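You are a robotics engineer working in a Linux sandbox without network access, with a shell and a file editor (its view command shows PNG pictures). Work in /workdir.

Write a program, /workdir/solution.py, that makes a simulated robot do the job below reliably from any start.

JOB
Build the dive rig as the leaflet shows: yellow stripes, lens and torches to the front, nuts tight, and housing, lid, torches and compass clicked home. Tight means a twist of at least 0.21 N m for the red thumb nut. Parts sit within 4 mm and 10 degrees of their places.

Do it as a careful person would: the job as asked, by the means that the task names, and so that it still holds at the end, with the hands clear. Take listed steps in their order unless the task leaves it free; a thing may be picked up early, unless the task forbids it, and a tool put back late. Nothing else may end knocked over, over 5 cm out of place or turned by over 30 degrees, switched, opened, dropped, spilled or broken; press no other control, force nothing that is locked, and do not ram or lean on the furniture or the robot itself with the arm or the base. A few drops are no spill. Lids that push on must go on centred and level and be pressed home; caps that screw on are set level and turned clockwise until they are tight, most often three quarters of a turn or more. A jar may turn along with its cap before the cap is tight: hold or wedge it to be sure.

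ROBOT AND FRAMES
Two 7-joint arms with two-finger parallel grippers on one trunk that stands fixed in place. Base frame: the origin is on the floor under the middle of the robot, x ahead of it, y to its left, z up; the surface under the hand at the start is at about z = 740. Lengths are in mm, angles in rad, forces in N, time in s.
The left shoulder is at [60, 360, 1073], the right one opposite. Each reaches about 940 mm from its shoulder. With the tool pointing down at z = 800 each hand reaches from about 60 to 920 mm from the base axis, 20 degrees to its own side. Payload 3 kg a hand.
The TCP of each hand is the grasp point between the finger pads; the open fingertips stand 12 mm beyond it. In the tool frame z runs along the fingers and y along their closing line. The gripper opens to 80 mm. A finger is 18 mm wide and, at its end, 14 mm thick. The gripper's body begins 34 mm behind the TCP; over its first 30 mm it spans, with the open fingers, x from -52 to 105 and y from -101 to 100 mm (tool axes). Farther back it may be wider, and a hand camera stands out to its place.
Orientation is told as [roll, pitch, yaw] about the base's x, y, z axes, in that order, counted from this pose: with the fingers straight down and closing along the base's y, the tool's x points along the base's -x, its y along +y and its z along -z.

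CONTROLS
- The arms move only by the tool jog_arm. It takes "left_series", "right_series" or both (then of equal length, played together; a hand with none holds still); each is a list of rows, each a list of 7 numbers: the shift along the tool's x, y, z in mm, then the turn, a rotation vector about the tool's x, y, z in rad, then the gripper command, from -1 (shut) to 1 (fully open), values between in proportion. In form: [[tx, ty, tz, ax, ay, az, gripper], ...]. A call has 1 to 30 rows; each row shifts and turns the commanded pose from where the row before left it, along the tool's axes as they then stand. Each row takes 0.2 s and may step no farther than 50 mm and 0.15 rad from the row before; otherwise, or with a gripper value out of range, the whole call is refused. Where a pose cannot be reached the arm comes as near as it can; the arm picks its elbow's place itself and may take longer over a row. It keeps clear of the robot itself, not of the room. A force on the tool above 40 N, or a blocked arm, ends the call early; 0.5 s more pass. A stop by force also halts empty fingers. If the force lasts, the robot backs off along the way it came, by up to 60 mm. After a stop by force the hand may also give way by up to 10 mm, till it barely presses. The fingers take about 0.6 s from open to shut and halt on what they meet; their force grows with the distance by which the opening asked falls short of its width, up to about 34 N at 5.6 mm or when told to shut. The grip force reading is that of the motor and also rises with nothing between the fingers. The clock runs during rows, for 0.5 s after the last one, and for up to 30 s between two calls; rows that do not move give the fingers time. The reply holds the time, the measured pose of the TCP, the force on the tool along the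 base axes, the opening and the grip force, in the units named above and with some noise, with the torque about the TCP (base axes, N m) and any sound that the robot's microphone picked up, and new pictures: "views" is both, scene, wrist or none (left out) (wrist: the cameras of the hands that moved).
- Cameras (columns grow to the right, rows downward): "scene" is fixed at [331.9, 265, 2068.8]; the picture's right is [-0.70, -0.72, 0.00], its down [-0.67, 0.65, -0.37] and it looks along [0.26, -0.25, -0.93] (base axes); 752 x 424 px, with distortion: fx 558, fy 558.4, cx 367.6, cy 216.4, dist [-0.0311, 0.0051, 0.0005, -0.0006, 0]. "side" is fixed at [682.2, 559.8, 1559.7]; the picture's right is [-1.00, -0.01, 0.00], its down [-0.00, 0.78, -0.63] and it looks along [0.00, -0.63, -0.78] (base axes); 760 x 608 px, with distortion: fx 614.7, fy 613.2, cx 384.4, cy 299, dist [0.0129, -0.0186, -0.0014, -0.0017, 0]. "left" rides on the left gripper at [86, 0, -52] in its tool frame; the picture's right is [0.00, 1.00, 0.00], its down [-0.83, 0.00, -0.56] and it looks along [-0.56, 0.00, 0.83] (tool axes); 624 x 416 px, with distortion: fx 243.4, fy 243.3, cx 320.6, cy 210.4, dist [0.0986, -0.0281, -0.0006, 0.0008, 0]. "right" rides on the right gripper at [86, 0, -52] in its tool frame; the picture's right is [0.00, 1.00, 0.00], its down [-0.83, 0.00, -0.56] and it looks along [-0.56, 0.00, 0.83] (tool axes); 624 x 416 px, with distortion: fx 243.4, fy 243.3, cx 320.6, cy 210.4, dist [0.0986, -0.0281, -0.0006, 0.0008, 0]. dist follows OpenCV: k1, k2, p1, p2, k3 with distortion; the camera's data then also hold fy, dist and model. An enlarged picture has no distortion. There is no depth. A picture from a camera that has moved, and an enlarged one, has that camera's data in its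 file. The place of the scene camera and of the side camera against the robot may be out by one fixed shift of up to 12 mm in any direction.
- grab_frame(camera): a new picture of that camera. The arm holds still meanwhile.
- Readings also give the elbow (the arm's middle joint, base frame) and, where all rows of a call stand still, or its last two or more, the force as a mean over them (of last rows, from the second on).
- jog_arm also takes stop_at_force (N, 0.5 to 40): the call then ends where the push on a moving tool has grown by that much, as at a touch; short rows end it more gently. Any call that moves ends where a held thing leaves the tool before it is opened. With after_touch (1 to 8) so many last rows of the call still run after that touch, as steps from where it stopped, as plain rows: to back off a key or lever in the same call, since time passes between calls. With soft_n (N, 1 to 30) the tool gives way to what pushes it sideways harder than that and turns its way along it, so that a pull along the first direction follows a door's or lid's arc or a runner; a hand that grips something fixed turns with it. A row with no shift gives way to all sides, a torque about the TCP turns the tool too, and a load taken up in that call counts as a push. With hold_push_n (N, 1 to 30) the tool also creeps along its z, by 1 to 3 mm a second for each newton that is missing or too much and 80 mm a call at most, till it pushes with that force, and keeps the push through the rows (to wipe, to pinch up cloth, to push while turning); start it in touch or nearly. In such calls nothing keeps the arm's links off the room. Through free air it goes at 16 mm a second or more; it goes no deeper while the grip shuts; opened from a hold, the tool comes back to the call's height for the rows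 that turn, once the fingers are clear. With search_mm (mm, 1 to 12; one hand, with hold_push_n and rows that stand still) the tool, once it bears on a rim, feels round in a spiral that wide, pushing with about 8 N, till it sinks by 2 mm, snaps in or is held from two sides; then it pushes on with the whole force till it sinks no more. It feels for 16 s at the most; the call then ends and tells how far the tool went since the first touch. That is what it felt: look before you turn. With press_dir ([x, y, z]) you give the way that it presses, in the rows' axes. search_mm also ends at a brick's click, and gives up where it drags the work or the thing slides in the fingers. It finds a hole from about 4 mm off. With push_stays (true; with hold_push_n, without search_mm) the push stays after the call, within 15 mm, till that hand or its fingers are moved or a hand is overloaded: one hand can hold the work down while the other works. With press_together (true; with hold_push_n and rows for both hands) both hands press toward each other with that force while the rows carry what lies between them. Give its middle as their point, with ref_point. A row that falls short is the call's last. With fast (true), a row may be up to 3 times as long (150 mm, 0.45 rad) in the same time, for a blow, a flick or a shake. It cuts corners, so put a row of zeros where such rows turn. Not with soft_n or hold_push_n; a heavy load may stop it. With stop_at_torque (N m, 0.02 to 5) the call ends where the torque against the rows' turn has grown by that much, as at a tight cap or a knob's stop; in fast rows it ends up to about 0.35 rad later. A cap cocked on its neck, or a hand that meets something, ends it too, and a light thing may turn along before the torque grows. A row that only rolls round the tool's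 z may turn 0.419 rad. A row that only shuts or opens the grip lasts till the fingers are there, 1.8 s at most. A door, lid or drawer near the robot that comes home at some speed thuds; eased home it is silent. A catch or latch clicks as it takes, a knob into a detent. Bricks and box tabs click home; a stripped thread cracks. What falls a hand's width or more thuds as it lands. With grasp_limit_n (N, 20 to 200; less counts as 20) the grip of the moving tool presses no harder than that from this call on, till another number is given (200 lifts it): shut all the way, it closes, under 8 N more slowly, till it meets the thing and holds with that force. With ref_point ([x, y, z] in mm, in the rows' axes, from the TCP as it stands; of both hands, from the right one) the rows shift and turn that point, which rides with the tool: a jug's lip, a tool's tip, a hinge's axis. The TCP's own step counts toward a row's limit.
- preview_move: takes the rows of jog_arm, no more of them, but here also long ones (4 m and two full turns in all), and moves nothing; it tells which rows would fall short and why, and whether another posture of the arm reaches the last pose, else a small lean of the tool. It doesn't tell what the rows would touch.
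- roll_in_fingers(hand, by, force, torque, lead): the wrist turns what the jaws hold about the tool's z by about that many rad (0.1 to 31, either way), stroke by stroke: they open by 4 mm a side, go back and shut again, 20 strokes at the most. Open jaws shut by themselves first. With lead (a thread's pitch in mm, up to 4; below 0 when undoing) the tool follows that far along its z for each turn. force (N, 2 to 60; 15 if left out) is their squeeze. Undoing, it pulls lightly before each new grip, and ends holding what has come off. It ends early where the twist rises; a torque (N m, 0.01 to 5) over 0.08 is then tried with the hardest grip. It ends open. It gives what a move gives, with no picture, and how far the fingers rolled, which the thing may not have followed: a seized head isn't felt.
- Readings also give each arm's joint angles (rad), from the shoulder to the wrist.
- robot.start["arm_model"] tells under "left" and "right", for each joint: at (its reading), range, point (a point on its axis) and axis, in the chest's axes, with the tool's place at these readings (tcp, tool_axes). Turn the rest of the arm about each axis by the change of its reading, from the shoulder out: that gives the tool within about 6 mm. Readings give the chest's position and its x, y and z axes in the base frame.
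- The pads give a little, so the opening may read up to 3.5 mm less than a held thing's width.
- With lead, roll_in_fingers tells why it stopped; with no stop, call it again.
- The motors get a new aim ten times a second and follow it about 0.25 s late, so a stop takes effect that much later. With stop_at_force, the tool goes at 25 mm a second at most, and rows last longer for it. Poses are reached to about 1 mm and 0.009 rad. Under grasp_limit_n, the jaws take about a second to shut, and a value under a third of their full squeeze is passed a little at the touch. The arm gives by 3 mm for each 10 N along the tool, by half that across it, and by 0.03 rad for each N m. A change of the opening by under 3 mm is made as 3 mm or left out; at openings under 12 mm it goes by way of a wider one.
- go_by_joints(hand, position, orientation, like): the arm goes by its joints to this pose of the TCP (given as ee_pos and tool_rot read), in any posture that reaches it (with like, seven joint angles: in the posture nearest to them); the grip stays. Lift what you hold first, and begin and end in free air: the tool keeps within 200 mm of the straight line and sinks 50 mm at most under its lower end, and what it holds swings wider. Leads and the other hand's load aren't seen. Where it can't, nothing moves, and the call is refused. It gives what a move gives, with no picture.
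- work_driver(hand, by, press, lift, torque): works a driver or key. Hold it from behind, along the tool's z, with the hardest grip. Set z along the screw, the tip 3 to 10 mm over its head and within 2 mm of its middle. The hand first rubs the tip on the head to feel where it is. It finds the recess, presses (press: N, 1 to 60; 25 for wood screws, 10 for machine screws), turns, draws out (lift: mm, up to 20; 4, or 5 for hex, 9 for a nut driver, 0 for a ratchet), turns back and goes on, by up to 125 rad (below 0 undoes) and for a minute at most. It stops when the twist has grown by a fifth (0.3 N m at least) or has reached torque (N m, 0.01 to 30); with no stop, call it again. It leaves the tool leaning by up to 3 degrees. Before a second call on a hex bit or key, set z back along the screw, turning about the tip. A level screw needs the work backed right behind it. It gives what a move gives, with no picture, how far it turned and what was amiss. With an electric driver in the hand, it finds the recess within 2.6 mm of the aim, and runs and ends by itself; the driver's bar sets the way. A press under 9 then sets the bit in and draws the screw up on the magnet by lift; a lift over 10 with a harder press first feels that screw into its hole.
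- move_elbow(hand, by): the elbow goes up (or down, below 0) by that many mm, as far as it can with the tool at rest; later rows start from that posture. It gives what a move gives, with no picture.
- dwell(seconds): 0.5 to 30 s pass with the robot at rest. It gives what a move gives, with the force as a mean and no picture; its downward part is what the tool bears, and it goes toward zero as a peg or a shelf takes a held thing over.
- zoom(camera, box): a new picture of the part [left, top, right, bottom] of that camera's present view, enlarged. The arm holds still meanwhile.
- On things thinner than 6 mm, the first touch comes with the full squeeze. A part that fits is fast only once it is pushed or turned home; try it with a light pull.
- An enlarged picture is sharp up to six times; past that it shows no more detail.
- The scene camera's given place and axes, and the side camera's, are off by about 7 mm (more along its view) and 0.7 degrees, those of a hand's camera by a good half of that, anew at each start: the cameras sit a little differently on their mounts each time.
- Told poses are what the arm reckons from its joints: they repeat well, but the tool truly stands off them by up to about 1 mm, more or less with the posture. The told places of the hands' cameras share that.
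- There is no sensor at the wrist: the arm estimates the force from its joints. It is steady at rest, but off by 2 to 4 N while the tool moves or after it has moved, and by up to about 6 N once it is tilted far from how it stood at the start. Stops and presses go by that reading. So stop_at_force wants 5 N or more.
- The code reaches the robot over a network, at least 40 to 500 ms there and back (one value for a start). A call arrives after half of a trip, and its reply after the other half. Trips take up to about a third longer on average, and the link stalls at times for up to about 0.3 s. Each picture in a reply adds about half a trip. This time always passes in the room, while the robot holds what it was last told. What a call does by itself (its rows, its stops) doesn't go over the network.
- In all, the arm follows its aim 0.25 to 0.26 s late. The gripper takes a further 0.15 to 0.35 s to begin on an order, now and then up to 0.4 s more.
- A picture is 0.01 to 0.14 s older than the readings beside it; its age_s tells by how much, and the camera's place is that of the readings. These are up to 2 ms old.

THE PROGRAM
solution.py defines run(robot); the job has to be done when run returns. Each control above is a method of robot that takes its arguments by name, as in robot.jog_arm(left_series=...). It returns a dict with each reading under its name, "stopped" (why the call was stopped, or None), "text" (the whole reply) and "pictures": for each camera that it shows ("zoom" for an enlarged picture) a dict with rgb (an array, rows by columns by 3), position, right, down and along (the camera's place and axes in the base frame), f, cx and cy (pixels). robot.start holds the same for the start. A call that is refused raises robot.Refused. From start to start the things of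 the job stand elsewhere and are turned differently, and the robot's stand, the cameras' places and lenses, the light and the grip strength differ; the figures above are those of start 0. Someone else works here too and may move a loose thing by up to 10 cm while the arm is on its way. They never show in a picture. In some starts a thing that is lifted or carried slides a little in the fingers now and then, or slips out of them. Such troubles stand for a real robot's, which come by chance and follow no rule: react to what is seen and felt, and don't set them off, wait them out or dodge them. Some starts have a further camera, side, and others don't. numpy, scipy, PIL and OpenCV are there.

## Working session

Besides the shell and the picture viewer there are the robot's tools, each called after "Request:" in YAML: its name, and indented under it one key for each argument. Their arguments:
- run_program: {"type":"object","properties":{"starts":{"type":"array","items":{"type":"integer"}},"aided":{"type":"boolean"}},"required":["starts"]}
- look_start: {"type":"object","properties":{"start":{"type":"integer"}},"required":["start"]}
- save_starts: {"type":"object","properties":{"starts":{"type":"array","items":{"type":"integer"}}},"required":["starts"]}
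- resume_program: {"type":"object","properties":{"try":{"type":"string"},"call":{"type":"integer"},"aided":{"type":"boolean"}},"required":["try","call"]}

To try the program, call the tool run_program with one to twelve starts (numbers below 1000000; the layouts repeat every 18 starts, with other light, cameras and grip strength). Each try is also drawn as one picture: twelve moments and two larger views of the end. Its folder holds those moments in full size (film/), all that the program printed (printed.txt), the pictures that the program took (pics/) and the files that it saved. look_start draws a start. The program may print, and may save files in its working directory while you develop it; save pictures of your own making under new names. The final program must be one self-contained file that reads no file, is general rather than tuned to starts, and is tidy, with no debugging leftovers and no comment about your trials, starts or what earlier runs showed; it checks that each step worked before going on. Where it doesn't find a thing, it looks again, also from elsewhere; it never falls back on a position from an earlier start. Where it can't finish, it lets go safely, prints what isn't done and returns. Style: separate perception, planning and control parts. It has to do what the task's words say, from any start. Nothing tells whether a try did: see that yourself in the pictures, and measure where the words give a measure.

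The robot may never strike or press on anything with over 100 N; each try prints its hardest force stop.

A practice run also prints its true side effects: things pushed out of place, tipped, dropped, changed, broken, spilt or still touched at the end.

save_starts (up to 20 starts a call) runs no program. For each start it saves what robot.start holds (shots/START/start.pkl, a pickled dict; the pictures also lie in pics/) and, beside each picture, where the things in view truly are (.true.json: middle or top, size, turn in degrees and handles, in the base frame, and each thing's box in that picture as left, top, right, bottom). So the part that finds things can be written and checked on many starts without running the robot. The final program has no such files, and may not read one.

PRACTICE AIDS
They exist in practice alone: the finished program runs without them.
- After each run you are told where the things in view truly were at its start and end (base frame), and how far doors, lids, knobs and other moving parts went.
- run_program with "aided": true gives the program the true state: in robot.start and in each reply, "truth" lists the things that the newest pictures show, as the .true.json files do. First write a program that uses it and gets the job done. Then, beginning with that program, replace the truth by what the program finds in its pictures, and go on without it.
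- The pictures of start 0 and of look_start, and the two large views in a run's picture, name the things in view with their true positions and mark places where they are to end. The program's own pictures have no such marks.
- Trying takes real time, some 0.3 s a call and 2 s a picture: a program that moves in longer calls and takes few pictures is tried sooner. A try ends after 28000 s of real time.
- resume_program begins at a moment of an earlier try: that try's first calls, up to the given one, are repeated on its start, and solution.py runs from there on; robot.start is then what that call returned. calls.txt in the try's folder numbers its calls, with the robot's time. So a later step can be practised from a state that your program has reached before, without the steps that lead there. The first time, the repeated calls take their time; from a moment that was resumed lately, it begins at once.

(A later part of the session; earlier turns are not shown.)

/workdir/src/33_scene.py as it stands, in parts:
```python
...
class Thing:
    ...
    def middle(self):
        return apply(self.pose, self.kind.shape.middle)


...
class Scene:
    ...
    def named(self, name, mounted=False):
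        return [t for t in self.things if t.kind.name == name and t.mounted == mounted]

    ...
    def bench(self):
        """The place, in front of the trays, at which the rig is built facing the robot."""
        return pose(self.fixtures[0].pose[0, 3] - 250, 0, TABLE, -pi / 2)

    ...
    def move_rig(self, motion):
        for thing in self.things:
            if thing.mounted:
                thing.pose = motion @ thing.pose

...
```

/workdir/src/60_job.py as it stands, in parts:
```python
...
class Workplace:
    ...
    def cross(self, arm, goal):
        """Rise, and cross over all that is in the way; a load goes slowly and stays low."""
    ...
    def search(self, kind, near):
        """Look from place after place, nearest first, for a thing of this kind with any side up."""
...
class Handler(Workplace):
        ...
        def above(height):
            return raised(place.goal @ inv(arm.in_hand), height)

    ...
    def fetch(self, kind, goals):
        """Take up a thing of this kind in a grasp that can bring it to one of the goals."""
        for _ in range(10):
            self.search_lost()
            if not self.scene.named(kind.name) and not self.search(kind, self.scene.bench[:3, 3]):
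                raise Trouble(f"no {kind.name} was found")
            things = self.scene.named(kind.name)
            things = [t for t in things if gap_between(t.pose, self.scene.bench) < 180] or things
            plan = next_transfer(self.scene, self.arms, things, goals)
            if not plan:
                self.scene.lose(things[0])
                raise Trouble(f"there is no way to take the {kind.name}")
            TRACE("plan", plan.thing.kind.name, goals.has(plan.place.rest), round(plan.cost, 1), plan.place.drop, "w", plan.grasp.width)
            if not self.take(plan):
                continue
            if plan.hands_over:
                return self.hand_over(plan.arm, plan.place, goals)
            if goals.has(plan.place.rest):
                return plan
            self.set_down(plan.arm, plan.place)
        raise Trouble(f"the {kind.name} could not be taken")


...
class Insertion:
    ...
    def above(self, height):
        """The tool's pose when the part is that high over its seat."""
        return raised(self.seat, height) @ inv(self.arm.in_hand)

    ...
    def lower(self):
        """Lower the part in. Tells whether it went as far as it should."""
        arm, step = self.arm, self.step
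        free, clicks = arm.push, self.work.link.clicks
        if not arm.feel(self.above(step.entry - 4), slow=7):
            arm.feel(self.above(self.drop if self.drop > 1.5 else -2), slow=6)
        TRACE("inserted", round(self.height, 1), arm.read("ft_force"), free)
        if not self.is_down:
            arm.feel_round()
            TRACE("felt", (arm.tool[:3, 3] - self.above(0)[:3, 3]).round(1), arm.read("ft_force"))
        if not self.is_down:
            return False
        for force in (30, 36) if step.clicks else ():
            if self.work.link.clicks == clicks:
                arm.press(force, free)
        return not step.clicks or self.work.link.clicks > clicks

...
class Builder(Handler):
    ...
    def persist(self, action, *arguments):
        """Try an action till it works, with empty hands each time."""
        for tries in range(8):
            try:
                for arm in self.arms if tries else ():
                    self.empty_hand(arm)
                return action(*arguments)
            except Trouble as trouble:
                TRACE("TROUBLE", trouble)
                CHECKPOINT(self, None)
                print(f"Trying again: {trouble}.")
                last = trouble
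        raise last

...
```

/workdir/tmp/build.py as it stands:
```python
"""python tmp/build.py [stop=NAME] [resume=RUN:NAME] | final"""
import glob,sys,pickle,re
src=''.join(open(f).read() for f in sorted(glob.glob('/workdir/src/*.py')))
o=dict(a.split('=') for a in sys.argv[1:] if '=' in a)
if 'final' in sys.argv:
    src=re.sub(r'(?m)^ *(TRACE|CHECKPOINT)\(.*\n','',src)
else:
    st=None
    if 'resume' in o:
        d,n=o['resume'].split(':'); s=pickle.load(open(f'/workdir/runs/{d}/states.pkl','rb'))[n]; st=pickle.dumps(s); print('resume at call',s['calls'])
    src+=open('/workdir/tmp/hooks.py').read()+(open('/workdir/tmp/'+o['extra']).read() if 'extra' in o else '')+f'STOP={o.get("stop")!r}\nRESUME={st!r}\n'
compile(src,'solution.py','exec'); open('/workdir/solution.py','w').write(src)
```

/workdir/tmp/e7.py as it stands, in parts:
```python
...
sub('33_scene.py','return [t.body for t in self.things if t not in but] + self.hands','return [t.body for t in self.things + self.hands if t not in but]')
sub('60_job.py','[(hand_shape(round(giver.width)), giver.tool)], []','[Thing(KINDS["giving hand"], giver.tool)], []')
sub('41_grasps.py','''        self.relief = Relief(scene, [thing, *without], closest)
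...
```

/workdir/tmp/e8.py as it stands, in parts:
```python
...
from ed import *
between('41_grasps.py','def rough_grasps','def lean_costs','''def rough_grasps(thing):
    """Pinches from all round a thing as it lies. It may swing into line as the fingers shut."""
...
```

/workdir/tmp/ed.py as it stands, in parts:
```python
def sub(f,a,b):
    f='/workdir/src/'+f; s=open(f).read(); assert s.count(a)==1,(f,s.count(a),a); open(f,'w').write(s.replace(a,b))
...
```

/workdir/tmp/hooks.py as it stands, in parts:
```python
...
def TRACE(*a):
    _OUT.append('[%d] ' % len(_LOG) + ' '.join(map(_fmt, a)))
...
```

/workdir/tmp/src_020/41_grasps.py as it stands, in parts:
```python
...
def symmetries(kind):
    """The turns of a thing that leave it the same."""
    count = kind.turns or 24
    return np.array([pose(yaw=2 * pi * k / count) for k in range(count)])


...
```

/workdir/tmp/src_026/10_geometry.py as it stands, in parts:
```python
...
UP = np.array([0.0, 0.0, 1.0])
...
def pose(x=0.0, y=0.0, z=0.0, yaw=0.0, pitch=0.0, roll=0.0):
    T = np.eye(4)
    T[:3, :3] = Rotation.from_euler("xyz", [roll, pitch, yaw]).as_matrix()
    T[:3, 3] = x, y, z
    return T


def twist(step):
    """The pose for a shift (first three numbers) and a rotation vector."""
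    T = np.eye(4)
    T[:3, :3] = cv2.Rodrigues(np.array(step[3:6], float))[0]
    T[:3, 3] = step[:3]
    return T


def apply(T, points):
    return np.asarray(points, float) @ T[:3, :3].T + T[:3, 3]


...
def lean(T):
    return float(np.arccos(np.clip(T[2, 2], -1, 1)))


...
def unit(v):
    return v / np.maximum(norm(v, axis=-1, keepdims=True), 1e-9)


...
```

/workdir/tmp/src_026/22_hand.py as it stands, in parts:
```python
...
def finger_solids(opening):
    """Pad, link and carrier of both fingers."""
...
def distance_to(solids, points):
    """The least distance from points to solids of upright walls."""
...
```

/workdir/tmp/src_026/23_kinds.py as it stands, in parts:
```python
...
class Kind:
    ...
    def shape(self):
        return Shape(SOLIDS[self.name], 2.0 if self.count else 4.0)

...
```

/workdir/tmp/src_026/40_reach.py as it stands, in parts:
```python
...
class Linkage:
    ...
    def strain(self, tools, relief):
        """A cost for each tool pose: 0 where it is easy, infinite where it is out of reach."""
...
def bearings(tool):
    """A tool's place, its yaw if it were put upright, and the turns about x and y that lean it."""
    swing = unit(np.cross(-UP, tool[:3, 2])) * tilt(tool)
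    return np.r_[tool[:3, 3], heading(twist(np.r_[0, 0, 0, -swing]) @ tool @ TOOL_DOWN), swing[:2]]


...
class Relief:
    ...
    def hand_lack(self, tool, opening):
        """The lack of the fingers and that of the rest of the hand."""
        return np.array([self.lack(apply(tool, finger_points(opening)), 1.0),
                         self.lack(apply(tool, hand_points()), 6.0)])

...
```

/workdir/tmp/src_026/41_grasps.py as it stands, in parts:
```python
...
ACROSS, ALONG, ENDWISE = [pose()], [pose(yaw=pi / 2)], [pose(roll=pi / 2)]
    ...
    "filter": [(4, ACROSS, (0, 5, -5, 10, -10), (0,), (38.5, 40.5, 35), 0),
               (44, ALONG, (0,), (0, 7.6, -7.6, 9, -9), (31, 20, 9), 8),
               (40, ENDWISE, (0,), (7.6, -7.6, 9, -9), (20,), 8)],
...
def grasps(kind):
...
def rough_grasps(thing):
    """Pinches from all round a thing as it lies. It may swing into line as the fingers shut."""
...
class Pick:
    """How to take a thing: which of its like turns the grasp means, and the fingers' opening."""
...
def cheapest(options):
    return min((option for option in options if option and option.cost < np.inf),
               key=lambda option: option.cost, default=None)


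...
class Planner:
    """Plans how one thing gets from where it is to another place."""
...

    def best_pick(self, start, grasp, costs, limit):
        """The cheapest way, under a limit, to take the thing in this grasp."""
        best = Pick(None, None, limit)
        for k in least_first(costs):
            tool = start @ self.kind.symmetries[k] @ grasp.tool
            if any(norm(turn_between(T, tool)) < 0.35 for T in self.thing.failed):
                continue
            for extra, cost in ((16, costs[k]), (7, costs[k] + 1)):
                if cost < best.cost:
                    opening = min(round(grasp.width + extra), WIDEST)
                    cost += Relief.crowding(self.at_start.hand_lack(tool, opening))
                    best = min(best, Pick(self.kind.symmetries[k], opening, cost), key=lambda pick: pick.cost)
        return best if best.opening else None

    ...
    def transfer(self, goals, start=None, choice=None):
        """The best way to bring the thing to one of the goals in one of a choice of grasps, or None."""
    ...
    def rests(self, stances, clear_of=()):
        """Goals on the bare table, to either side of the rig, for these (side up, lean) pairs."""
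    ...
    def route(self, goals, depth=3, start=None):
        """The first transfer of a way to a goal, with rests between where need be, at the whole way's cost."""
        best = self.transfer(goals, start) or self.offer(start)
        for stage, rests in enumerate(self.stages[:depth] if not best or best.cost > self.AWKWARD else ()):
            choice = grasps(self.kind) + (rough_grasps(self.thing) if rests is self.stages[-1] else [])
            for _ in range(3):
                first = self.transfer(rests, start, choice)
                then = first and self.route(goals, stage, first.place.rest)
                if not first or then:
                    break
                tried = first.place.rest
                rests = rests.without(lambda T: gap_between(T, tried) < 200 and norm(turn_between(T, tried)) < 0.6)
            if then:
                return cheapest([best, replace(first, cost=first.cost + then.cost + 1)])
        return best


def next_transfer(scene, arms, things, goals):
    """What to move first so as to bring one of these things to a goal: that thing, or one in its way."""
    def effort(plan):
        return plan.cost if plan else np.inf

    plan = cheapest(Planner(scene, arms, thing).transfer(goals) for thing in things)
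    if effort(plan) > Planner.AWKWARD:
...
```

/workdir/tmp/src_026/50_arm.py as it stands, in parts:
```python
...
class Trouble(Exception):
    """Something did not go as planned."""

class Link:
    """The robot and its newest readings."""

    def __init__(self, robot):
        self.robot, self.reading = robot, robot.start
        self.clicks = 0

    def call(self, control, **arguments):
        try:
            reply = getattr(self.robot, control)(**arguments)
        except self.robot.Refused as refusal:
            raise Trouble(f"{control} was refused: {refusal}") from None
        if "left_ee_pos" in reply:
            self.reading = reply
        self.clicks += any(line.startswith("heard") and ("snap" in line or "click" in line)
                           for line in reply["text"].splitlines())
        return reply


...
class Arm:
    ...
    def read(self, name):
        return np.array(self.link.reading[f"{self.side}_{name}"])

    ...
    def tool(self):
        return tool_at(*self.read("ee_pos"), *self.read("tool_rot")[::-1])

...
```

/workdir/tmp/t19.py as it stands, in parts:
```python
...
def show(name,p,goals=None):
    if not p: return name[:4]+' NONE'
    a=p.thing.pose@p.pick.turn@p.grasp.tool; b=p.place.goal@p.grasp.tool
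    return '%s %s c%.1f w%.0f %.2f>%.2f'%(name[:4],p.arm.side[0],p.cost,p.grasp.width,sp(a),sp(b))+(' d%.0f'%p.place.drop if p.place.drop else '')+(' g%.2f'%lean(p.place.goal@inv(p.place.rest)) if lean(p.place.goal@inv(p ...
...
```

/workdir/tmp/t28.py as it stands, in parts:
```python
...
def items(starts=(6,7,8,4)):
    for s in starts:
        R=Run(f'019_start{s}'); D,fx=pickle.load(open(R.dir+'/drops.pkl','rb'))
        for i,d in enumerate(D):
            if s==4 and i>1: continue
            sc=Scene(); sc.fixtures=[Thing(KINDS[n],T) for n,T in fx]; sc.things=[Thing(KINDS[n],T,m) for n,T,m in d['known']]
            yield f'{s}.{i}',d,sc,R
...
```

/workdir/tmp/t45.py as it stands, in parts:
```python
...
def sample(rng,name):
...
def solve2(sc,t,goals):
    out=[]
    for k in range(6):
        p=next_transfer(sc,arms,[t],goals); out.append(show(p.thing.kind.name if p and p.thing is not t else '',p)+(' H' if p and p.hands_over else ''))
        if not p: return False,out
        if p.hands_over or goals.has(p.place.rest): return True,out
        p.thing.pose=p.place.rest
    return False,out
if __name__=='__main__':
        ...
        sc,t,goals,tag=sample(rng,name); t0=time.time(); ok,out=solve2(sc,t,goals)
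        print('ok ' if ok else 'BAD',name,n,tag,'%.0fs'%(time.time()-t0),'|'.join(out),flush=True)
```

View /workdir/tmp/m1.png

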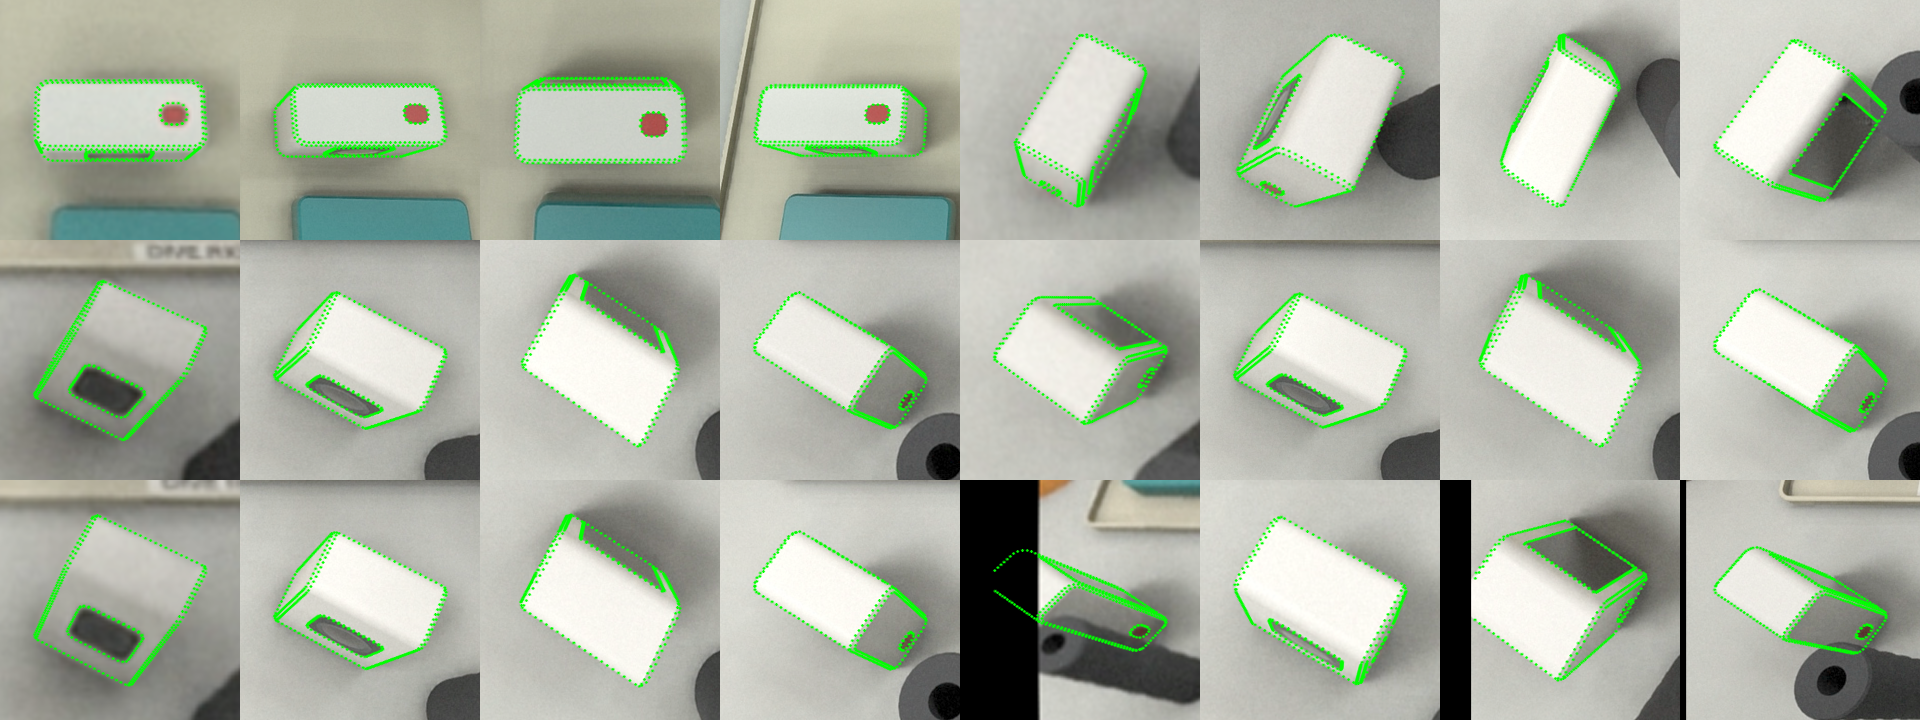

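```bash
cd /workdir/tmp; python t19.py 0 4 9 12 > a0.txt; python - <<'E'
from ed import *
sub('41_grasps.py','''               (44, ALONG, (0,), (0, 7.6''','''               (4, ACROSS, (13, -13), (0,), (9,), 8),
               (44, ALONG, (0,), (0, 7.6''')
sub('41_grasps.py','''    def best_pick(self, start, grasp, costs, limit):''','''    def gets_round(self, start, tool, opening):
        """Whether the open fingers, coming straight down, pass the thing itself."""
        points = apply(start, self.kind.shape.shell[::2]) - UP * np.array([7, 15, 25, 37, 50])[:, None, None]
        return distance_to(finger_solids(opening), apply(inv(tool), points.reshape(-1, 3))) > 0.5

    def best_pick(self, start, grasp, costs, limit):''')
sub('41_grasps.py','''                    best = min(best, Pick(self.kind.symmetries[k], opening, cost), key=lambda pick: pick.cost)
''','''                    if cost < best.cost and self.gets_round(start, tool, opening):
                        best = Pick(self.kind.symmetries[k], opening, cost)
''')
sub('41_grasps.py','''                return cheapest([best, replace(first, cost=first.cost + then.cost + 1)])
        return best
''','''                return cheapest([best, replace(first, cost=first.cost + then.cost + 1)])
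        return best

    def topple(self):
        """A way to put the thing in the open, as near upright as can be, and let it settle as it will, or None."""
        T, choice = self.thing.pose, grasps(self.kind) + rough_grasps(self.thing)
        stances = (twist([0, 0, 0, *angle * unit(np.cross(T[:3, 2], UP))]) @ T
                   for angle in np.linspace(min(lean(T), 1.5), 0, 6))
        return next(filter(None, (self.transfer(self.rests([(stance, 0)]), T, choice) for stance in stances)), None)
''')
sub('60_job.py','''            plan = next_transfer(self.scene, self.arms, things, goals)
''','''            plan = (next_transfer(self.scene, self.arms, things, goals)
                    or Planner(self.scene, self.arms, things[0]).topple())
''')
sub('60_job.py','''            TRACE("felt", (arm.tool[:3, 3] - self.above(0)[:3, 3]).round(1), arm.read("ft_force"))
        if not self.is_down:
            return False
''','''            TRACE("felt", (arm.tool[:3, 3] - self.above(0)[:3, 3]).round(1), arm.read("ft_force"))
            if not self.is_down:
                return False
            self.scene.move_rig(pose(*(self.part.pose - self.seat)[:2, 3]))
''')
sub('50_arm.py','''class Link:''','''class Missing(Trouble):
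    """A thing is nowhere to be seen."""


class Link:''')
sub('60_job.py','''            if not self.scene.named(kind.name) and not self.search(kind, self.scene.bench[:3, 3]):
                raise Trouble(f"no {kind.name} was found")''','''            if not any(self.scene.named(kind.name) or self.search(kind, self.scene.bench[:3, 3]) for _ in range(3)):
                raise Missing(f"no {kind.name} was found")''')
sub('60_job.py','''            except Trouble as trouble:
                TRACE("TROUBLE", trouble)''','''            except Missing:
                raise
            except Trouble as trouble:
                TRACE("TROUBLE", trouble)''')
E
python t19.py 0 4 9 12 > a1.txt; diff <(cut -d' ' -f3- a0.txt | tr '|' '\n') <(cut -d' ' -f3- a1.txt| tr '|' '\n'); cut -c1-12 a0.txt a1.txt
python - <<'E'
import re
s=open('t45.py').read()
s=s.replace("p=next_transfer(sc,arms,[t],goals); out","p=next_transfer(sc,arms,[t],goals)\n        if not p:\n            p=Planner(sc,arms,t).topple()\n            if p: return None,out+['TOPPLE %.2f>%.2f'%(lean(t.pose),lean(p.place.rest))+show('',p)]\n        out")
s=s.replace("'ok ' if ok else 'BAD'","'ok ' if ok else 'TOP' if ok is None else 'BAD'")
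open('t45.py','w').write(s)
E
(timeout 400 python t45.py 1 12 torch filter nut compass > a.txt 2>&1 &); timeout 400 python t45.py 1 12 lid housing bar camera > b.txt 2>&1; sleep 5; cat a.txt b.txt | cut -c1-3 | sort | uniq -c; grep -h "BAD\|TOP\|Error" a.txt b.txt | sed 's/np.int64//' | cut -c1-170; tail -n1 a.txt b.txt | cut -c1-100
```

```text
0 45s base r
4 41s base l
9 15s base l
12 45s base 
0 47s base r
4 57s base l
9 20s base l
12 63s base 
Still running in the background as job /tmp/bash_jobs.1000/d712cd1c14e4 (pid 9310).
```

```bash
tail -n +9 /tmp/bash_jobs.1000/d712cd1c14e4/stdout; cat /tmp/bash_jobs.1000/d712cd1c14e4/stderr | tail -5; ps aux --sort=-%cpu | head -5 | cut -c1-150
```

```text
      2 BAD
      1 TOP
     67 ok 
TOP torch 1 (1, (2), [0.09, -0.14], [745.0, -264.0]) 1s TOPPLE 1.71>0.21 r c6.0 w30 0.88>-0.63 T
BAD nut 7 (9, (1), [-0.0, 0.0], [476.0, -51.0]) 139s  NONE
BAD lid 10 (17, (0), [-0.0, 0.0], [485.0, 79.0]) 18s  NONE
==> a.txt <==
ok  compass 11 (16, np.int64(0), [-0.09, 0.12], [539.0, -211.0]) 13s  r c22.4 w19 0.10>0.79 g0.36 T|

==> b.txt <==
ok  housing 9 (8, np.int64(0), [-0.21, 0.12], [533.0, 48.0]) 20s  l c31.5 w38 -0.44>0.94 T| l c18.0 
USER       PID %CPU %MEM    VSZ   RSS TTY      STAT START   TIME COMMAND
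root         1  0.3  0.3  67732 14596 ?        S<Ll Dec29   3:15 /process_api --firecracker-init --addr 0.0.0.0:2024 --max-ws-buffer-size 32768 --bloc
root      8844  0.2  0.0      0     0 ?        I    06:47   0:05 [kdamond.0]
root        43  0.0  0.0      0     0 ?        SN   Dec29   0:08 [khugepaged]
```

```bash
cd /workdir/tmp; cat > t50.py <<'E'
from t45 import *
for name,n in (('nut',7),('lid',10)):
    rng=np.random.default_rng([1,n,len(name)]); sc,t,goals,tag=sample(rng,name)
    print(name,tag,sc.bench[:3,3],t.middle.round(),[(o.kind.name,o.mounted) for o in sc.things if norm((o.middle-t.middle)[:2])<100 and o is not t])
    P=Planner(sc,arms,t); ch=rough_grasps(t); best=[]
    for g in ch:
        tool=t.pose@g.tool; l=P.relief.hand_lack(tool,round(g.width+7)); best.append((l[:,0].max(),l[:,0].round(),bearings(tool)[3:].round(2),g.fouling,[a.linkage.strain(tool[None],P.relief)[0] for a in arms]))
    for b in sorted(best,key=lambda b:b[0])[:4]: print('  ',b)
E
python t50.py
```

```text
nut (9, np.int64(1), [-0.0, 0.0], [476.0, -51.0]) [421.74810849   0.         740.        ] [476. -51. 748.] [('bar', True), ('grip', True), ('base', True), ('housing', True), ('filter', True), ('weight', True), ('lid', True), ('camera', True)]
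   (np.float64(1.2245038276325886), array([-1.,  1.]), array([2.88, 0.12, 0.46]), np.float64(0.09211724343035721), [np.float64(0.5030522624860797), np.float64(0.16361440418058704)])
   (np.float64(1.2245038276325886), array([-7.,  1.]), array([3.14, 0.  , 0.48]), np.float64(0.14288979963598658), [np.float64(0.5016442606469732), np.float64(0.16502240601969342)])
   (np.float64(1.2245038276325886), array([-1.,  1.]), array([-2.88, -0.12,  0.46]), np.float64(0.07158480341227014), [np.float64(0.5004219092867893), np.float64(0.3674762370944514)])
   (np.float64(2.502802185355222), array([-7.,  3.]), array([ 0.  , -0.  ,  0.96]), np.float64(0.15431573030523404), [np.float64(0.5016442606469732), np.float64(0.16502240601969345)])
lid (17, np.int64(0), [-0.0, 0.0], [485.0, 79.0]) [421.8348641   0.        740.       ] [485.  79. 748.] [('camera', True)]
   (np.float64(3.1932369493717943), array([  3., -14.]), array([ 1.05, -0.21,  0.12]), np.float64(0.0), [np.float64(1.126736585209612), np.float64(1.4327014755403242)])
   (np.float64(3.1932369493717943), array([  3., -21.]), array([-2.09, -0.21,  0.12]), np.float64(0.0), [np.float64(1.1267365852096476), np.float64(2.374767106276456)])
   (np.float64(4.537825258605494), array([  5., -26.]), array([ 1.05, -0.42,  0.24]), np.float64(0.0), [np.float64(0.37041412029848864), np.float64(0.9005673669838358)])
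   (np.float64(4.537825258605494), array([5., 1.]), array([ 1.57,  0.48, -0.  ]), np.float64(0.0), [np.float64(inf), np.float64(0.929416823372242)])
```

```bash
cd /workdir; python tmp/build.py final; grep -n "TRACE\|CHECKPOINT\|open(" solution.py; python -m pyflakes solution.py 2>&1 | head; wc -l solution.py
```

```text
python3.13: No module named pyflakes
2653 solution.py
```

Request:
run_program:
  starts: [36,37,40,43]

```text
start 36: the program ran to its end; ended at 1181 s after 674 calls; force stops 0; side effects: none; picture: runs/027_start36/film.png
truly, at the start (base frame, mm): blue rig base middle [729.0, -49.0, 805.0], turned 3.0 degrees; steel trim weight middle [824.0, 75.0, 746.0], turned 3.0 degrees; black hand grip middle [826.0, 260.0, 786.0], turned -134.0 degrees; steel trim weight middle [737.0, 151.0, 750.0], turned -2.0 degrees; black hand grip middle [811.0, 202.0, 786.0], turned -42.0 degrees; white rig camera middle [685.0, 285.0, 766.0], turned -90.0 degrees; orange slide filter middle [635.0, 173.0, 766.0], turned -90.0 degrees; blue top bar middle [723.0, -407.0, 771.0], turned 0.0 degrees; yellow float middle [603.0, -195.0, 762.0], turned 79.0 degrees; yellow float middle [754.0, -348.0, 766.0], turned -121.0 degrees; open-top rig housing middle [748.0, 285.0, 763.0], turned -90.0 degrees; teal housing lid middle [634.0, 274.0, 752.0], turned 89.0 degrees; red thumb nut middle [673.0, -257.0, 752.0], turned -90.0 degrees; red thumb nut middle [673.0, -325.0, 752.0], turned -90.0 degrees; black dive torch middle [819.0, -263.0, 779.0], turned -90.0 degrees; black dive torch middle [819.0, -331.0, 779.0], turned -90.0 degrees
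truly, at the end (base frame, mm): blue rig base middle [469.0, 2.0, 805.0], turned -90.0 degrees; steel trim weight middle [469.0, -90.0, 758.0], turned 48.0 degrees; black hand grip middle [469.0, -91.0, 806.0], turned -135.0 degrees; steel trim weight middle [469.0, 94.0, 758.0], turned 85.0 degrees; black hand grip middle [470.0, 94.0, 806.0], turned 108.0 degrees; white rig camera middle [474.0, 2.0, 778.0], turned -90.0 degrees; orange slide filter middle [450.0, 2.0, 785.0], turned 90.0 degrees; blue top bar middle [470.0, 3.0, 865.0], turned -90.0 degrees; yellow float middle [470.0, -43.0, 878.0], turned -102.0 degrees; yellow float middle [471.0, 49.0, 878.0], turned -122.0 degrees; open-top rig housing middle [469.0, 2.0, 771.0], turned -90.0 degrees; teal housing lid middle [473.0, 2.0, 798.0], turned 90.0 degrees; red thumb nut middle [469.0, -90.0, 864.0], turned -137.0 degrees; red thumb nut middle [470.0, 94.0, 864.0], turned -82.0 degrees; black dive torch middle [470.0, -131.0, 879.0], turned -90.0 degrees; black dive torch middle [470.0, 137.0, 879.0], turned -90.0 degrees
Trying again: the left arm did not get through (stopped in row 14 (left hand): the held thing left the tool; the commanded pose is now the measured one).
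The rig is built.

start 37: the program ran to its end; ended at 1023 s after 582 calls; force stops 0; side effects: none; picture: runs/027_start37/film.png
truly, at the start (base frame, mm): blue rig base middle [728.0, 23.0, 805.0], turned -179.0 degrees; steel trim weight middle [810.0, 121.0, 746.0], turned -112.0 degrees; black hand grip middle [846.0, 308.0, 786.0], turned -148.0 degrees; steel trim weight middle [631.0, 123.0, 746.0], turned 47.0 degrees; black hand grip middle [709.0, 161.0, 782.0], turned -122.0 degrees; white rig camera middle [866.0, 118.0, 762.0], turned 92.0 degrees; orange slide filter middle [635.0, 234.0, 766.0], turned -92.0 degrees; blue top bar middle [723.0, -357.0, 771.0], turned 0.0 degrees; yellow float middle [686.0, -145.0, 762.0], turned 51.0 degrees; yellow float middle [741.0, -275.0, 766.0], turned -90.0 degrees; open-top rig housing middle [752.0, 342.0, 763.0], turned -92.0 degrees; teal housing lid middle [627.0, 346.0, 752.0], turned -92.0 degrees; red thumb nut middle [673.0, -207.0, 752.0], turned -90.0 degrees; red thumb nut middle [673.0, -275.0, 752.0], turned -90.0 degrees; black dive torch middle [819.0, -213.0, 779.0], turned -90.0 degrees; black dive torch middle [819.0, -281.0, 779.0], turned -90.0 degrees
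truly, at the end (base frame, mm): blue rig base middle [476.0, 1.0, 805.0], turned -91.0 degrees; steel trim weight middle [474.0, -91.0, 758.0], turned -38.0 degrees; black hand grip middle [474.0, -91.0, 806.0], turned -149.0 degrees; steel trim weight middle [478.0, 92.0, 758.0], turned 15.0 degrees; black hand grip middle [478.0, 93.0, 806.0], turned -123.0 degrees; white rig camera middle [480.0, 1.0, 778.0], turned -93.0 degrees; orange slide filter middle [456.0, 2.0, 785.0], turned 89.0 degrees; blue top bar middle [476.0, 2.0, 865.0], turned -91.0 degrees; yellow float middle [475.0, -45.0, 878.0], turned 50.0 degrees; yellow float middle [477.0, 49.0, 878.0], turned -91.0 degrees; open-top rig housing middle [475.0, 1.0, 771.0], turned -91.0 degrees; teal housing lid middle [480.0, 1.0, 798.0], turned 89.0 degrees; red thumb nut middle [474.0, -91.0, 864.0], turned -143.0 degrees; red thumb nut middle [477.0, 93.0, 864.0], turned -88.0 degrees; black dive torch middle [473.0, -132.0, 879.0], turned -91.0 degrees; black dive torch middle [479.0, 136.0, 879.0], turned -91.0 degrees
The rig is built.

start 40: the program ran to its end; ended at 1158 s after 638 calls; force stops 0; side effects: none; picture: runs/027_start40/film.png
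truly, at the start (base frame, mm): blue rig base middle [625.0, -5.0, 805.0], turned 51.0 degrees; steel trim weight middle [771.0, 222.0, 750.0], turned -92.0 degrees; black hand grip middle [760.0, 343.0, 786.0], turned 22.0 degrees; steel trim weight middle [705.0, 225.0, 750.0], turned -92.0 degrees; black hand grip middle [649.0, 232.0, 786.0], turned 35.0 degrees; white rig camera middle [763.0, 133.0, 762.0], turned -93.0 degrees; orange slide filter middle [583.0, 233.0, 766.0], turned -92.0 degrees; blue top bar middle [626.0, -407.0, 767.0], turned -1.0 degrees; yellow float middle [798.0, -137.0, 762.0], turned -136.0 degrees; yellow float middle [686.0, -250.0, 766.0], turned -171.0 degrees; open-top rig housing middle [700.0, 341.0, 763.0], turned -92.0 degrees; teal housing lid middle [575.0, 345.0, 752.0], turned -92.0 degrees; red thumb nut middle [623.0, -205.0, 752.0], turned 14.0 degrees; red thumb nut middle [622.0, -283.0, 752.0], turned -88.0 degrees; black dive torch middle [766.0, -216.0, 779.0], turned -88.0 degrees; black dive torch middle [768.0, -284.0, 779.0], turned -88.0 degrees
truly, at the end (base frame, mm): blue rig base middle [420.0, 2.0, 805.0], turned -91.0 degrees; steel trim weight middle [419.0, -90.0, 758.0], turned -48.0 degrees; black hand grip middle [420.0, 95.0, 806.0], turned -99.0 degrees; steel trim weight middle [421.0, 94.0, 758.0], turned 43.0 degrees; black hand grip middle [419.0, -90.0, 806.0], turned -86.0 degrees; white rig camera middle [423.0, 1.0, 778.0], turned -89.0 degrees; orange slide filter middle [400.0, 3.0, 785.0], turned 89.0 degrees; blue top bar middle [420.0, 2.0, 865.0], turned -91.0 degrees; yellow float middle [419.0, -44.0, 878.0], turned -168.0 degrees; yellow float middle [421.0, 47.0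, 878.0], turned -171.0 degrees; open-top rig housing middle [419.0, 2.0, 771.0], turned -91.0 degrees; teal housing lid middle [424.0, 2.0, 798.0], turned 89.0 degrees; red thumb nut middle [419.0, -90.0, 864.0], turned -131.0 degrees; red thumb nut middle [421.0, 94.0, 864.0], turned -77.0 degrees; black dive torch middle [421.0, 136.0, 879.0], turned -91.0 degrees; black dive torch middle [418.0, -132.0, 879.0], turned -90.0 degrees
The rig is built.

start 43: the program ran to its end; ended at 1173 s after 581 calls; force stops 0; side effects: none; picture: runs/027_start43/film.png
truly, at the start (base frame, mm): blue rig base middle [670.0, 39.0, 805.0], turned 23.0 degrees; steel trim weight middle [772.0, 219.0, 750.0], turned -92.0 degrees; black hand grip middle [781.0, 340.0, 786.0], turned -92.0 degrees; steel trim weight middle [706.0, 221.0, 750.0], turned -92.0 degrees; black hand grip middle [634.0, 248.0, 786.0], turned 133.0 degrees; white rig camera middle [639.0, 340.0, 766.0], turned -92.0 degrees; orange slide filter middle [585.0, 230.0, 766.0], turned -92.0 degrees; blue top bar middle [673.0, -357.0, 771.0], turned 0.0 degrees; yellow float middle [685.0, -220.0, 766.0], turned 19.0 degrees; yellow float middle [565.0, -136.0, 762.0], turned -30.0 degrees; open-top rig housing middle [720.0, 315.0, 763.0], turned -89.0 degrees; teal housing lid middle [577.0, 342.0, 752.0], turned -92.0 degrees; red thumb nut middle [623.0, -207.0, 752.0], turned -90.0 degrees; red thumb nut middle [623.0, -275.0, 752.0], turned -90.0 degrees; black dive torch middle [769.0, -213.0, 779.0], turned -90.0 degrees; black dive torch middle [769.0, -281.0, 779.0], turned -90.0 degrees
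truly, at the end (base frame, mm): blue rig base middle [413.0, -3.0, 805.0], turned -85.0 degrees; steel trim weight middle [405.0, 89.0, 758.0], turned -43.0 degrees; black hand grip middle [405.0, 89.0, 806.0], turned -87.0 degrees; steel trim weight middle [421.0, -94.0, 758.0], turned -32.0 degrees; black hand grip middle [421.0, -95.0, 806.0], turned 138.0 degrees; white rig camera middle [417.0, -3.0, 778.0], turned -86.0 degrees; orange slide filter middle [394.0, -3.0, 785.0], turned 94.0 degrees; blue top bar middle [413.0, -3.0, 865.0], turned -85.0 degrees; yellow float middle [409.0, 43.0, 878.0], turned 23.0 degrees; yellow float middle [417.0, -49.0, 878.0], turned -27.0 degrees; open-top rig housing middle [413.0, -3.0, 771.0], turned -85.0 degrees; teal housing lid middle [417.0, -3.0, 798.0], turned 95.0 degrees; red thumb nut middle [421.0, -95.0, 864.0], turned -15.0 degrees; red thumb nut middle [406.0, 89.0, 864.0], turned -106.0 degrees; black dive torch middle [402.0, 131.0, 879.0], turned -85.0 degrees; black dive torch middle [424.0, -136.0, 879.0], turned -85.0 degrees
The rig is built.
```

```bash
cd /workdir; python - <<'E'
import glob,re,os
for d in sorted(glob.glob('runs/02[2-6]_*')):
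    if not os.path.exists(d+'/trace.txt'): continue
    step='';last={}
    for l in open(d+'/trace.txt'):
        m=re.search(r'===== (\d+_\w+|end)',l)
        if m: step=m[1]
        m=re.search(r'\] rig #\d+ e([\d.]+) c([\d.]+).* y(-?[\d.]+)',l)
        if m and float(m[1])>.45: last[step]=float(m[3])+90
    if '11_compass' in last: print(d[5:],' '.join('%s:%.1f'%(k.split('_')[0],v) for k,v in last.items() if k in('0_housing','8_bar','9_nut','10_nut','11_compass','15_torch')))
E
```

```text
023_start20 0:-0.3 8:-0.3 9:0.0 10:-0.3 11:-0.2 15:-0.1
023_start21 0:-2.2 8:-2.2 9:-2.1 10:5.9 11:6.1 15:5.8
023_start23 0:-0.2 8:0.1 9:0.0 10:1.1 11:1.5 15:0.6
023_start24 0:-0.4 8:-0.5 9:-0.7 10:-1.0 11:-1.1 15:-1.5
023_start25 0:0.0 8:0.0 9:-0.1 10:0.1 11:-0.2 15:-0.5
023_start28 0:0.3 8:0.4 9:0.3 10:0.6 11:2.9 15:2.6
023_start30 0:0.1 8:0.1 9:0.1 10:1.0 11:0.5 15:-0.2
024_start22 0:-0.2 8:-0.3 9:-0.3 10:-2.3 11:-2.5 15:-3.3
024_start26 0:0.1 8:0.1 9:0.0 10:0.2 11:0.2 15:0.0
024_start27 0:0.0 8:-0.2 9:-0.2 10:0.1 11:-2.7 15:-3.1
024_start29 0:-0.1 8:0.0 9:0.1 10:1.2 11:1.2 15:0.6
024_start32 0:0.1 8:0.0 9:-0.2 10:-0.5 11:-0.8 15:-1.4
024_start33 0:0.1 8:0.1 9:0.0 10:0.4 11:0.8 15:0.6
024_start49 0:-0.1 8:-0.1 9:-0.1 10:0.1 11:-3.9 15:-4.4
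024_start67 0:0.2 8:0.3 9:0.0 10:0.2 11:0.1 15:-0.6
026_start18 0:-0.3 8:-0.4 9:-0.4 10:-0.5 11:-0.6 15:-0.6
026_start19 0:0.0 8:0.0 9:-0.1 10:0.1 11:0.3 15:0.0
026_start34 0:0.0 8:0.0 9:-0.2 10:0.1 11:-0.2 15:-0.4
026_start35 0:0.2 8:0.2 9:0.1 10:-0.9 11:-1.0 15:-1.5
026_start39 0:-0.1 8:-0.1 9:-0.1 10:-10.4 11:-10.6 15:-10.8
026_start42 0:0.4 8:0.3 9:0.0 10:0.7 11:0.4 15:-0.5
```

View /workdir/runs/027_start43/film.png

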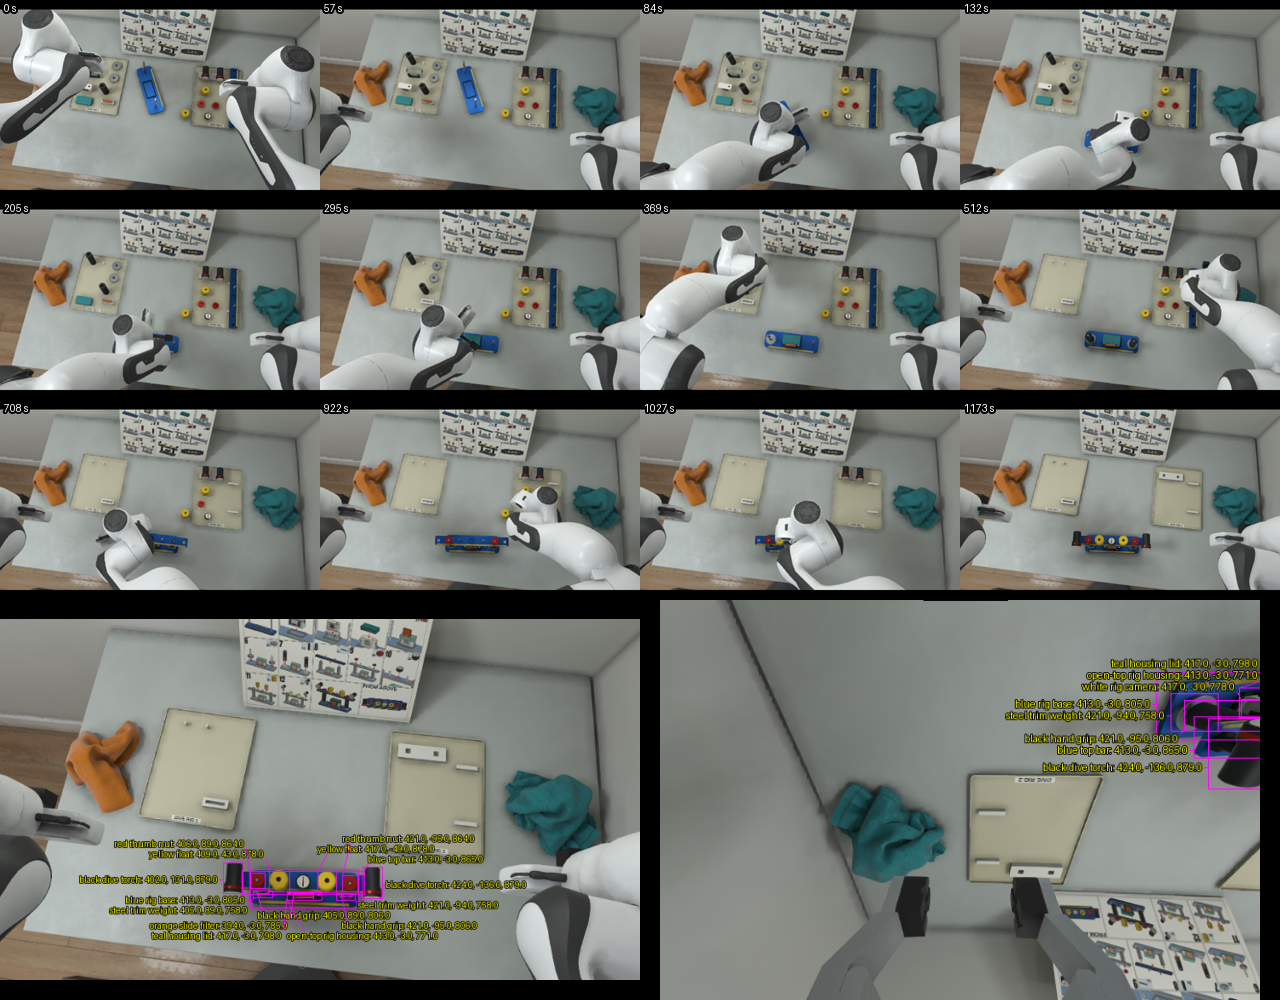

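```bash
cd /workdir; for r in 023_start21 024_start49; do echo $r; sed -n '/===== 9_nut/,/===== 11_compass/p' runs/$r/trace.txt | grep -v "confirm\|suspect\|  ! " | sed 's/ x=[^ ]*//' | cut -c1-120 | tail -n +3 | grep -v "plan\|take\|gripped\|held\|drop " | head -40; done
```

```text
023_start21
[347] elbow [ 230.  -270.2 1337. ] [  3. -83.  13.] [ 230.9 -303.1 1345. ]
[355] TROUBLE the nut did not come up with the hand
[355] ===== T355 t=823.1 cpu 135
[367] fallen nut #481 e0.75 c0.98 n565 in1.0 @635.6,-339.5,743.5 y156.6 l0.01
[379] rig #492 e0.69 c0.87 n1525 in0.9 @425.0,-1.0,738.4 y-92.1 l0.00
[379] miss [-1.53  0.85] [ 0.005 -0.01   0.005] 41.01
[382] rig #494 e0.66 c0.87 n1284 in0.9 @424.8,-1.2,738.8 y-92.1 l0.00
[382] miss [ 0.08 -0.65] [ 0.007 -0.004 -0.004] 21.49
[384] inserted 14.20 [-0.1 -0.5  3.4] 1.60
[385] felt [-3.9  1.2  7.8] [-5.4  2.5  8.1]
[393] stroke 5 [-0.14 -0.09  0.01] [-3.7 -1.7 -0.3] 29.00
[400] stroke 5 [0.04 0.01 0.05] [ 1.6  0.4 -0.4] 29.30
[407] stroke 5 [-0.07 -0.03  0.04] [ 1.1 -3.7  1.7] 29.00
[414] stroke 5 [ 0.28 -0.13 -0.04] [-3.9 -1.6  0.1] 29.50
[421] stroke 5 [-0.05  0.11  0.05] [-0.8 -3.7  0.6] 28.80
[428] stroke 5 [ 0.13 -0.09  0.  ] [-0.7 -1.4  2.1] 29.50
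[435] stroke 5 [ 0.08  0.09 -0.03] [-3.8 -0.4  1.7] 28.60
[442] stroke 5 [ 0.22 -0.09 -0.1 ] [-0.2  0.6  1.6] 29.30
[447] stroke 0.80 [-0.11 -0.1  -0.08] [-1.3 -1.2  1. ] 29.00
[452] stroke 0.80 [-0.15  0.07 -0.04] [-0.9  0.7  1.6] 28.60
[456] seated nut #495 e0.75 c0.87 n258 in1.0 @426.9,91.4,855.9 y-92.1 l0.01
[456] ===== 10_nut t=1038.8 cpu 142
[468] rig #504 e0.17 c0.28 n1464 in1.0 @426.1,-1.9,738.1 y-91.8 l0.00
[468] rig #505 e0.71 c0.84 n1682 in1.0 @436.6,-1.2,739.5 y-84.1 l0.00
[468] miss [23.83 -0.84] [ 0.009 -0.007  0.145] 32.46
[472] rig #507 e0.69 c0.84 n1230 in1.0 @436.6,-1.5,739.1 y-84.1 l0.00
[472] miss [ 0.52 -0.29] [-0.001 -0.    -0.001] 21.32
[474] inserted 14.10 [-1.6 -1.1  1.2] 1.70
[475] felt [-0.7 -0.4  8. ] [-0.8 -0.1  1.6]
[483] stroke 5 [-0.04 -0.06 -0.18] [-2.6  0.9  0.5] 28.80
[490] stroke 5 [ 0.11 -0.1  -0.15] [-1.5 -1.3  0.2] 29.50
[497] stroke 5 [ 0.09 -0.1   0.07] [ 1.9 -1.2  2.2] 28.80
[504] stroke 5 [0.1  0.06 0.03] [ 2.7 -1.9  1.5] 29.50
[511] stroke 5 [ 0.24  0.07 -0.15] [-0.3 -1.4  1. ] 28.80
[518] stroke 5 [ 0.09 -0.02 -0.02] [ 2.  -1.1  0.6] 29.50
[525] stroke 5 [-0.04 -0.2   0.06] [-1.8  0.5  2. ] 28.80
[532] stroke 5 [ 0.22 -0.04  0.02] [-2.6 -0.5  1.7] 29.00
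[537] stroke 0.80 [ 0.05 -0.13 -0.11] [-1.7 -0.2  1.1] 28.60
[542] stroke 0.80 [-0.05  0.11 -0.21] [-0.8  1.2  1.7] 28.60
[546] seated nut #508 e0.76 c0.91 n254 in1.0 @445.0,-92.5,856.1 y-84.1 l0.01
024_start49
[334] rig #323 e0.73 c0.87 n1524 in0.9 @470.7,0.3,739.9 y-90.2 l0.00
[334] miss [-0.93 -0.26] [-0.002  0.001  0.002] 40.39
[337] rig #325 e0.69 c0.91 n1247 in0.8 @470.7,0.3,739.9 y-90.1 l0.00
[337] miss [-0.11 -0.41] [-0.002  0.     0.002] 21.21
[340] inserted 7.80 [-1.1  1.2 -0.4] -0.70
[348] stroke 5 [-0.1  -0.08  0.15] [ 1.7  3.8 -0.7] 28.80
[355] stroke 5 [-0.08 -0.25  0.14] [ 0.3  1.3 -0.1] 28.80
[362] stroke 5 [-0.35 -0.24  0.31] [-0.9  0.6  0.1] 29.40
[369] stroke 5 [-0.22 -0.1   0.42] [-0.6  2.3  0.2] 28.80
[376] stroke 5 [-0.17 -0.07  0.22] [ 1.   1.3 -0.2] 29.40
[383] stroke 5 [-0.14 -0.41  0.19] [-1.5 -0.1 -0.5] 28.80
[390] stroke 5 [-0.16 -0.14  0.05] [-1.   0.3 -0.7] 29.40
[397] stroke 5 [-0.28  0.2  -0.16] [ 1.8  1.4 -0.1] 28.80
[402] stroke 0.80 [-0.2  -0.09  0.05] [0.2 1.3 0.5] 28.50
[407] stroke 0.80 [-0.14 -0.09 -0.02] [-1.4  1.   0.7] 28.20
[411] seated nut #326 e0.80 c0.93 n258 in1.0 @469.7,91.7,856.6 y-90.1 l0.01
[411] ===== 10_nut t=741.9 cpu 109
[423] rig #333 e0.73 c0.87 n1445 in1.0 @471.5,0.1,740.3 y-90.1 l0.00
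[423] miss [1.14 0.17] [-0.001 -0.011  0.003] 33.57
[426] rig #335 e0.72 c0.89 n1195 in1.0 @471.3,0.1,740.1 y-89.9 l0.00
[426] miss [0.33 0.4 ] [-0.002  0.006 -0.002] 20.88
[428] inserted 13.40 [1.3 0.3 0. ] -0.60
[429] felt [-0.6 -2.8  7.4] [-0.4  3.   0. ]
[437] stroke 5 [-0.07 -0.26  0.17] [-1.9 -2.7  0.2] 29.40
[444] stroke 5 [-0.51 -0.2   0.12] [-0.8 -1.9  0.7] 28.80
[451] stroke 5 [-0.33 -0.04  0.07] [-0.3 -0.8 -0.3] 29.40
[458] stroke 5 [-0.08 -0.31  0.2 ] [-0.4  0.  -1. ] 28.80
[465] stroke 5 [-0.28 -0.32  0.12] [-4.2  1.8  0.3] 29.40
[472] stroke 5 [-0.05  0.04  0.14] [ 0.4 -0.9  0.4] 28.80
[479] stroke 5 [-0.2  -0.1   0.27] [-1.  -1.2  0.3] 29.40
[486] stroke 5 [-0.21 -0.05  0.31] [ 0.5  0.1 -0.3] 28.80
[491] stroke 0.80 [-0.35  0.02  0.26] [0.6 1.4 0.6] 28.50
[496] stroke 0.80 [-0.21 -0.07  0.05] [-0.2  1.8 -0.1] 28.50
[500] seated nut #336 e0.81 c0.94 n258 in1.0 @469.8,-92.6,856.5 y-89.9 l0.00
[500] ===== 11_compass t=886.7 cpu 112
```

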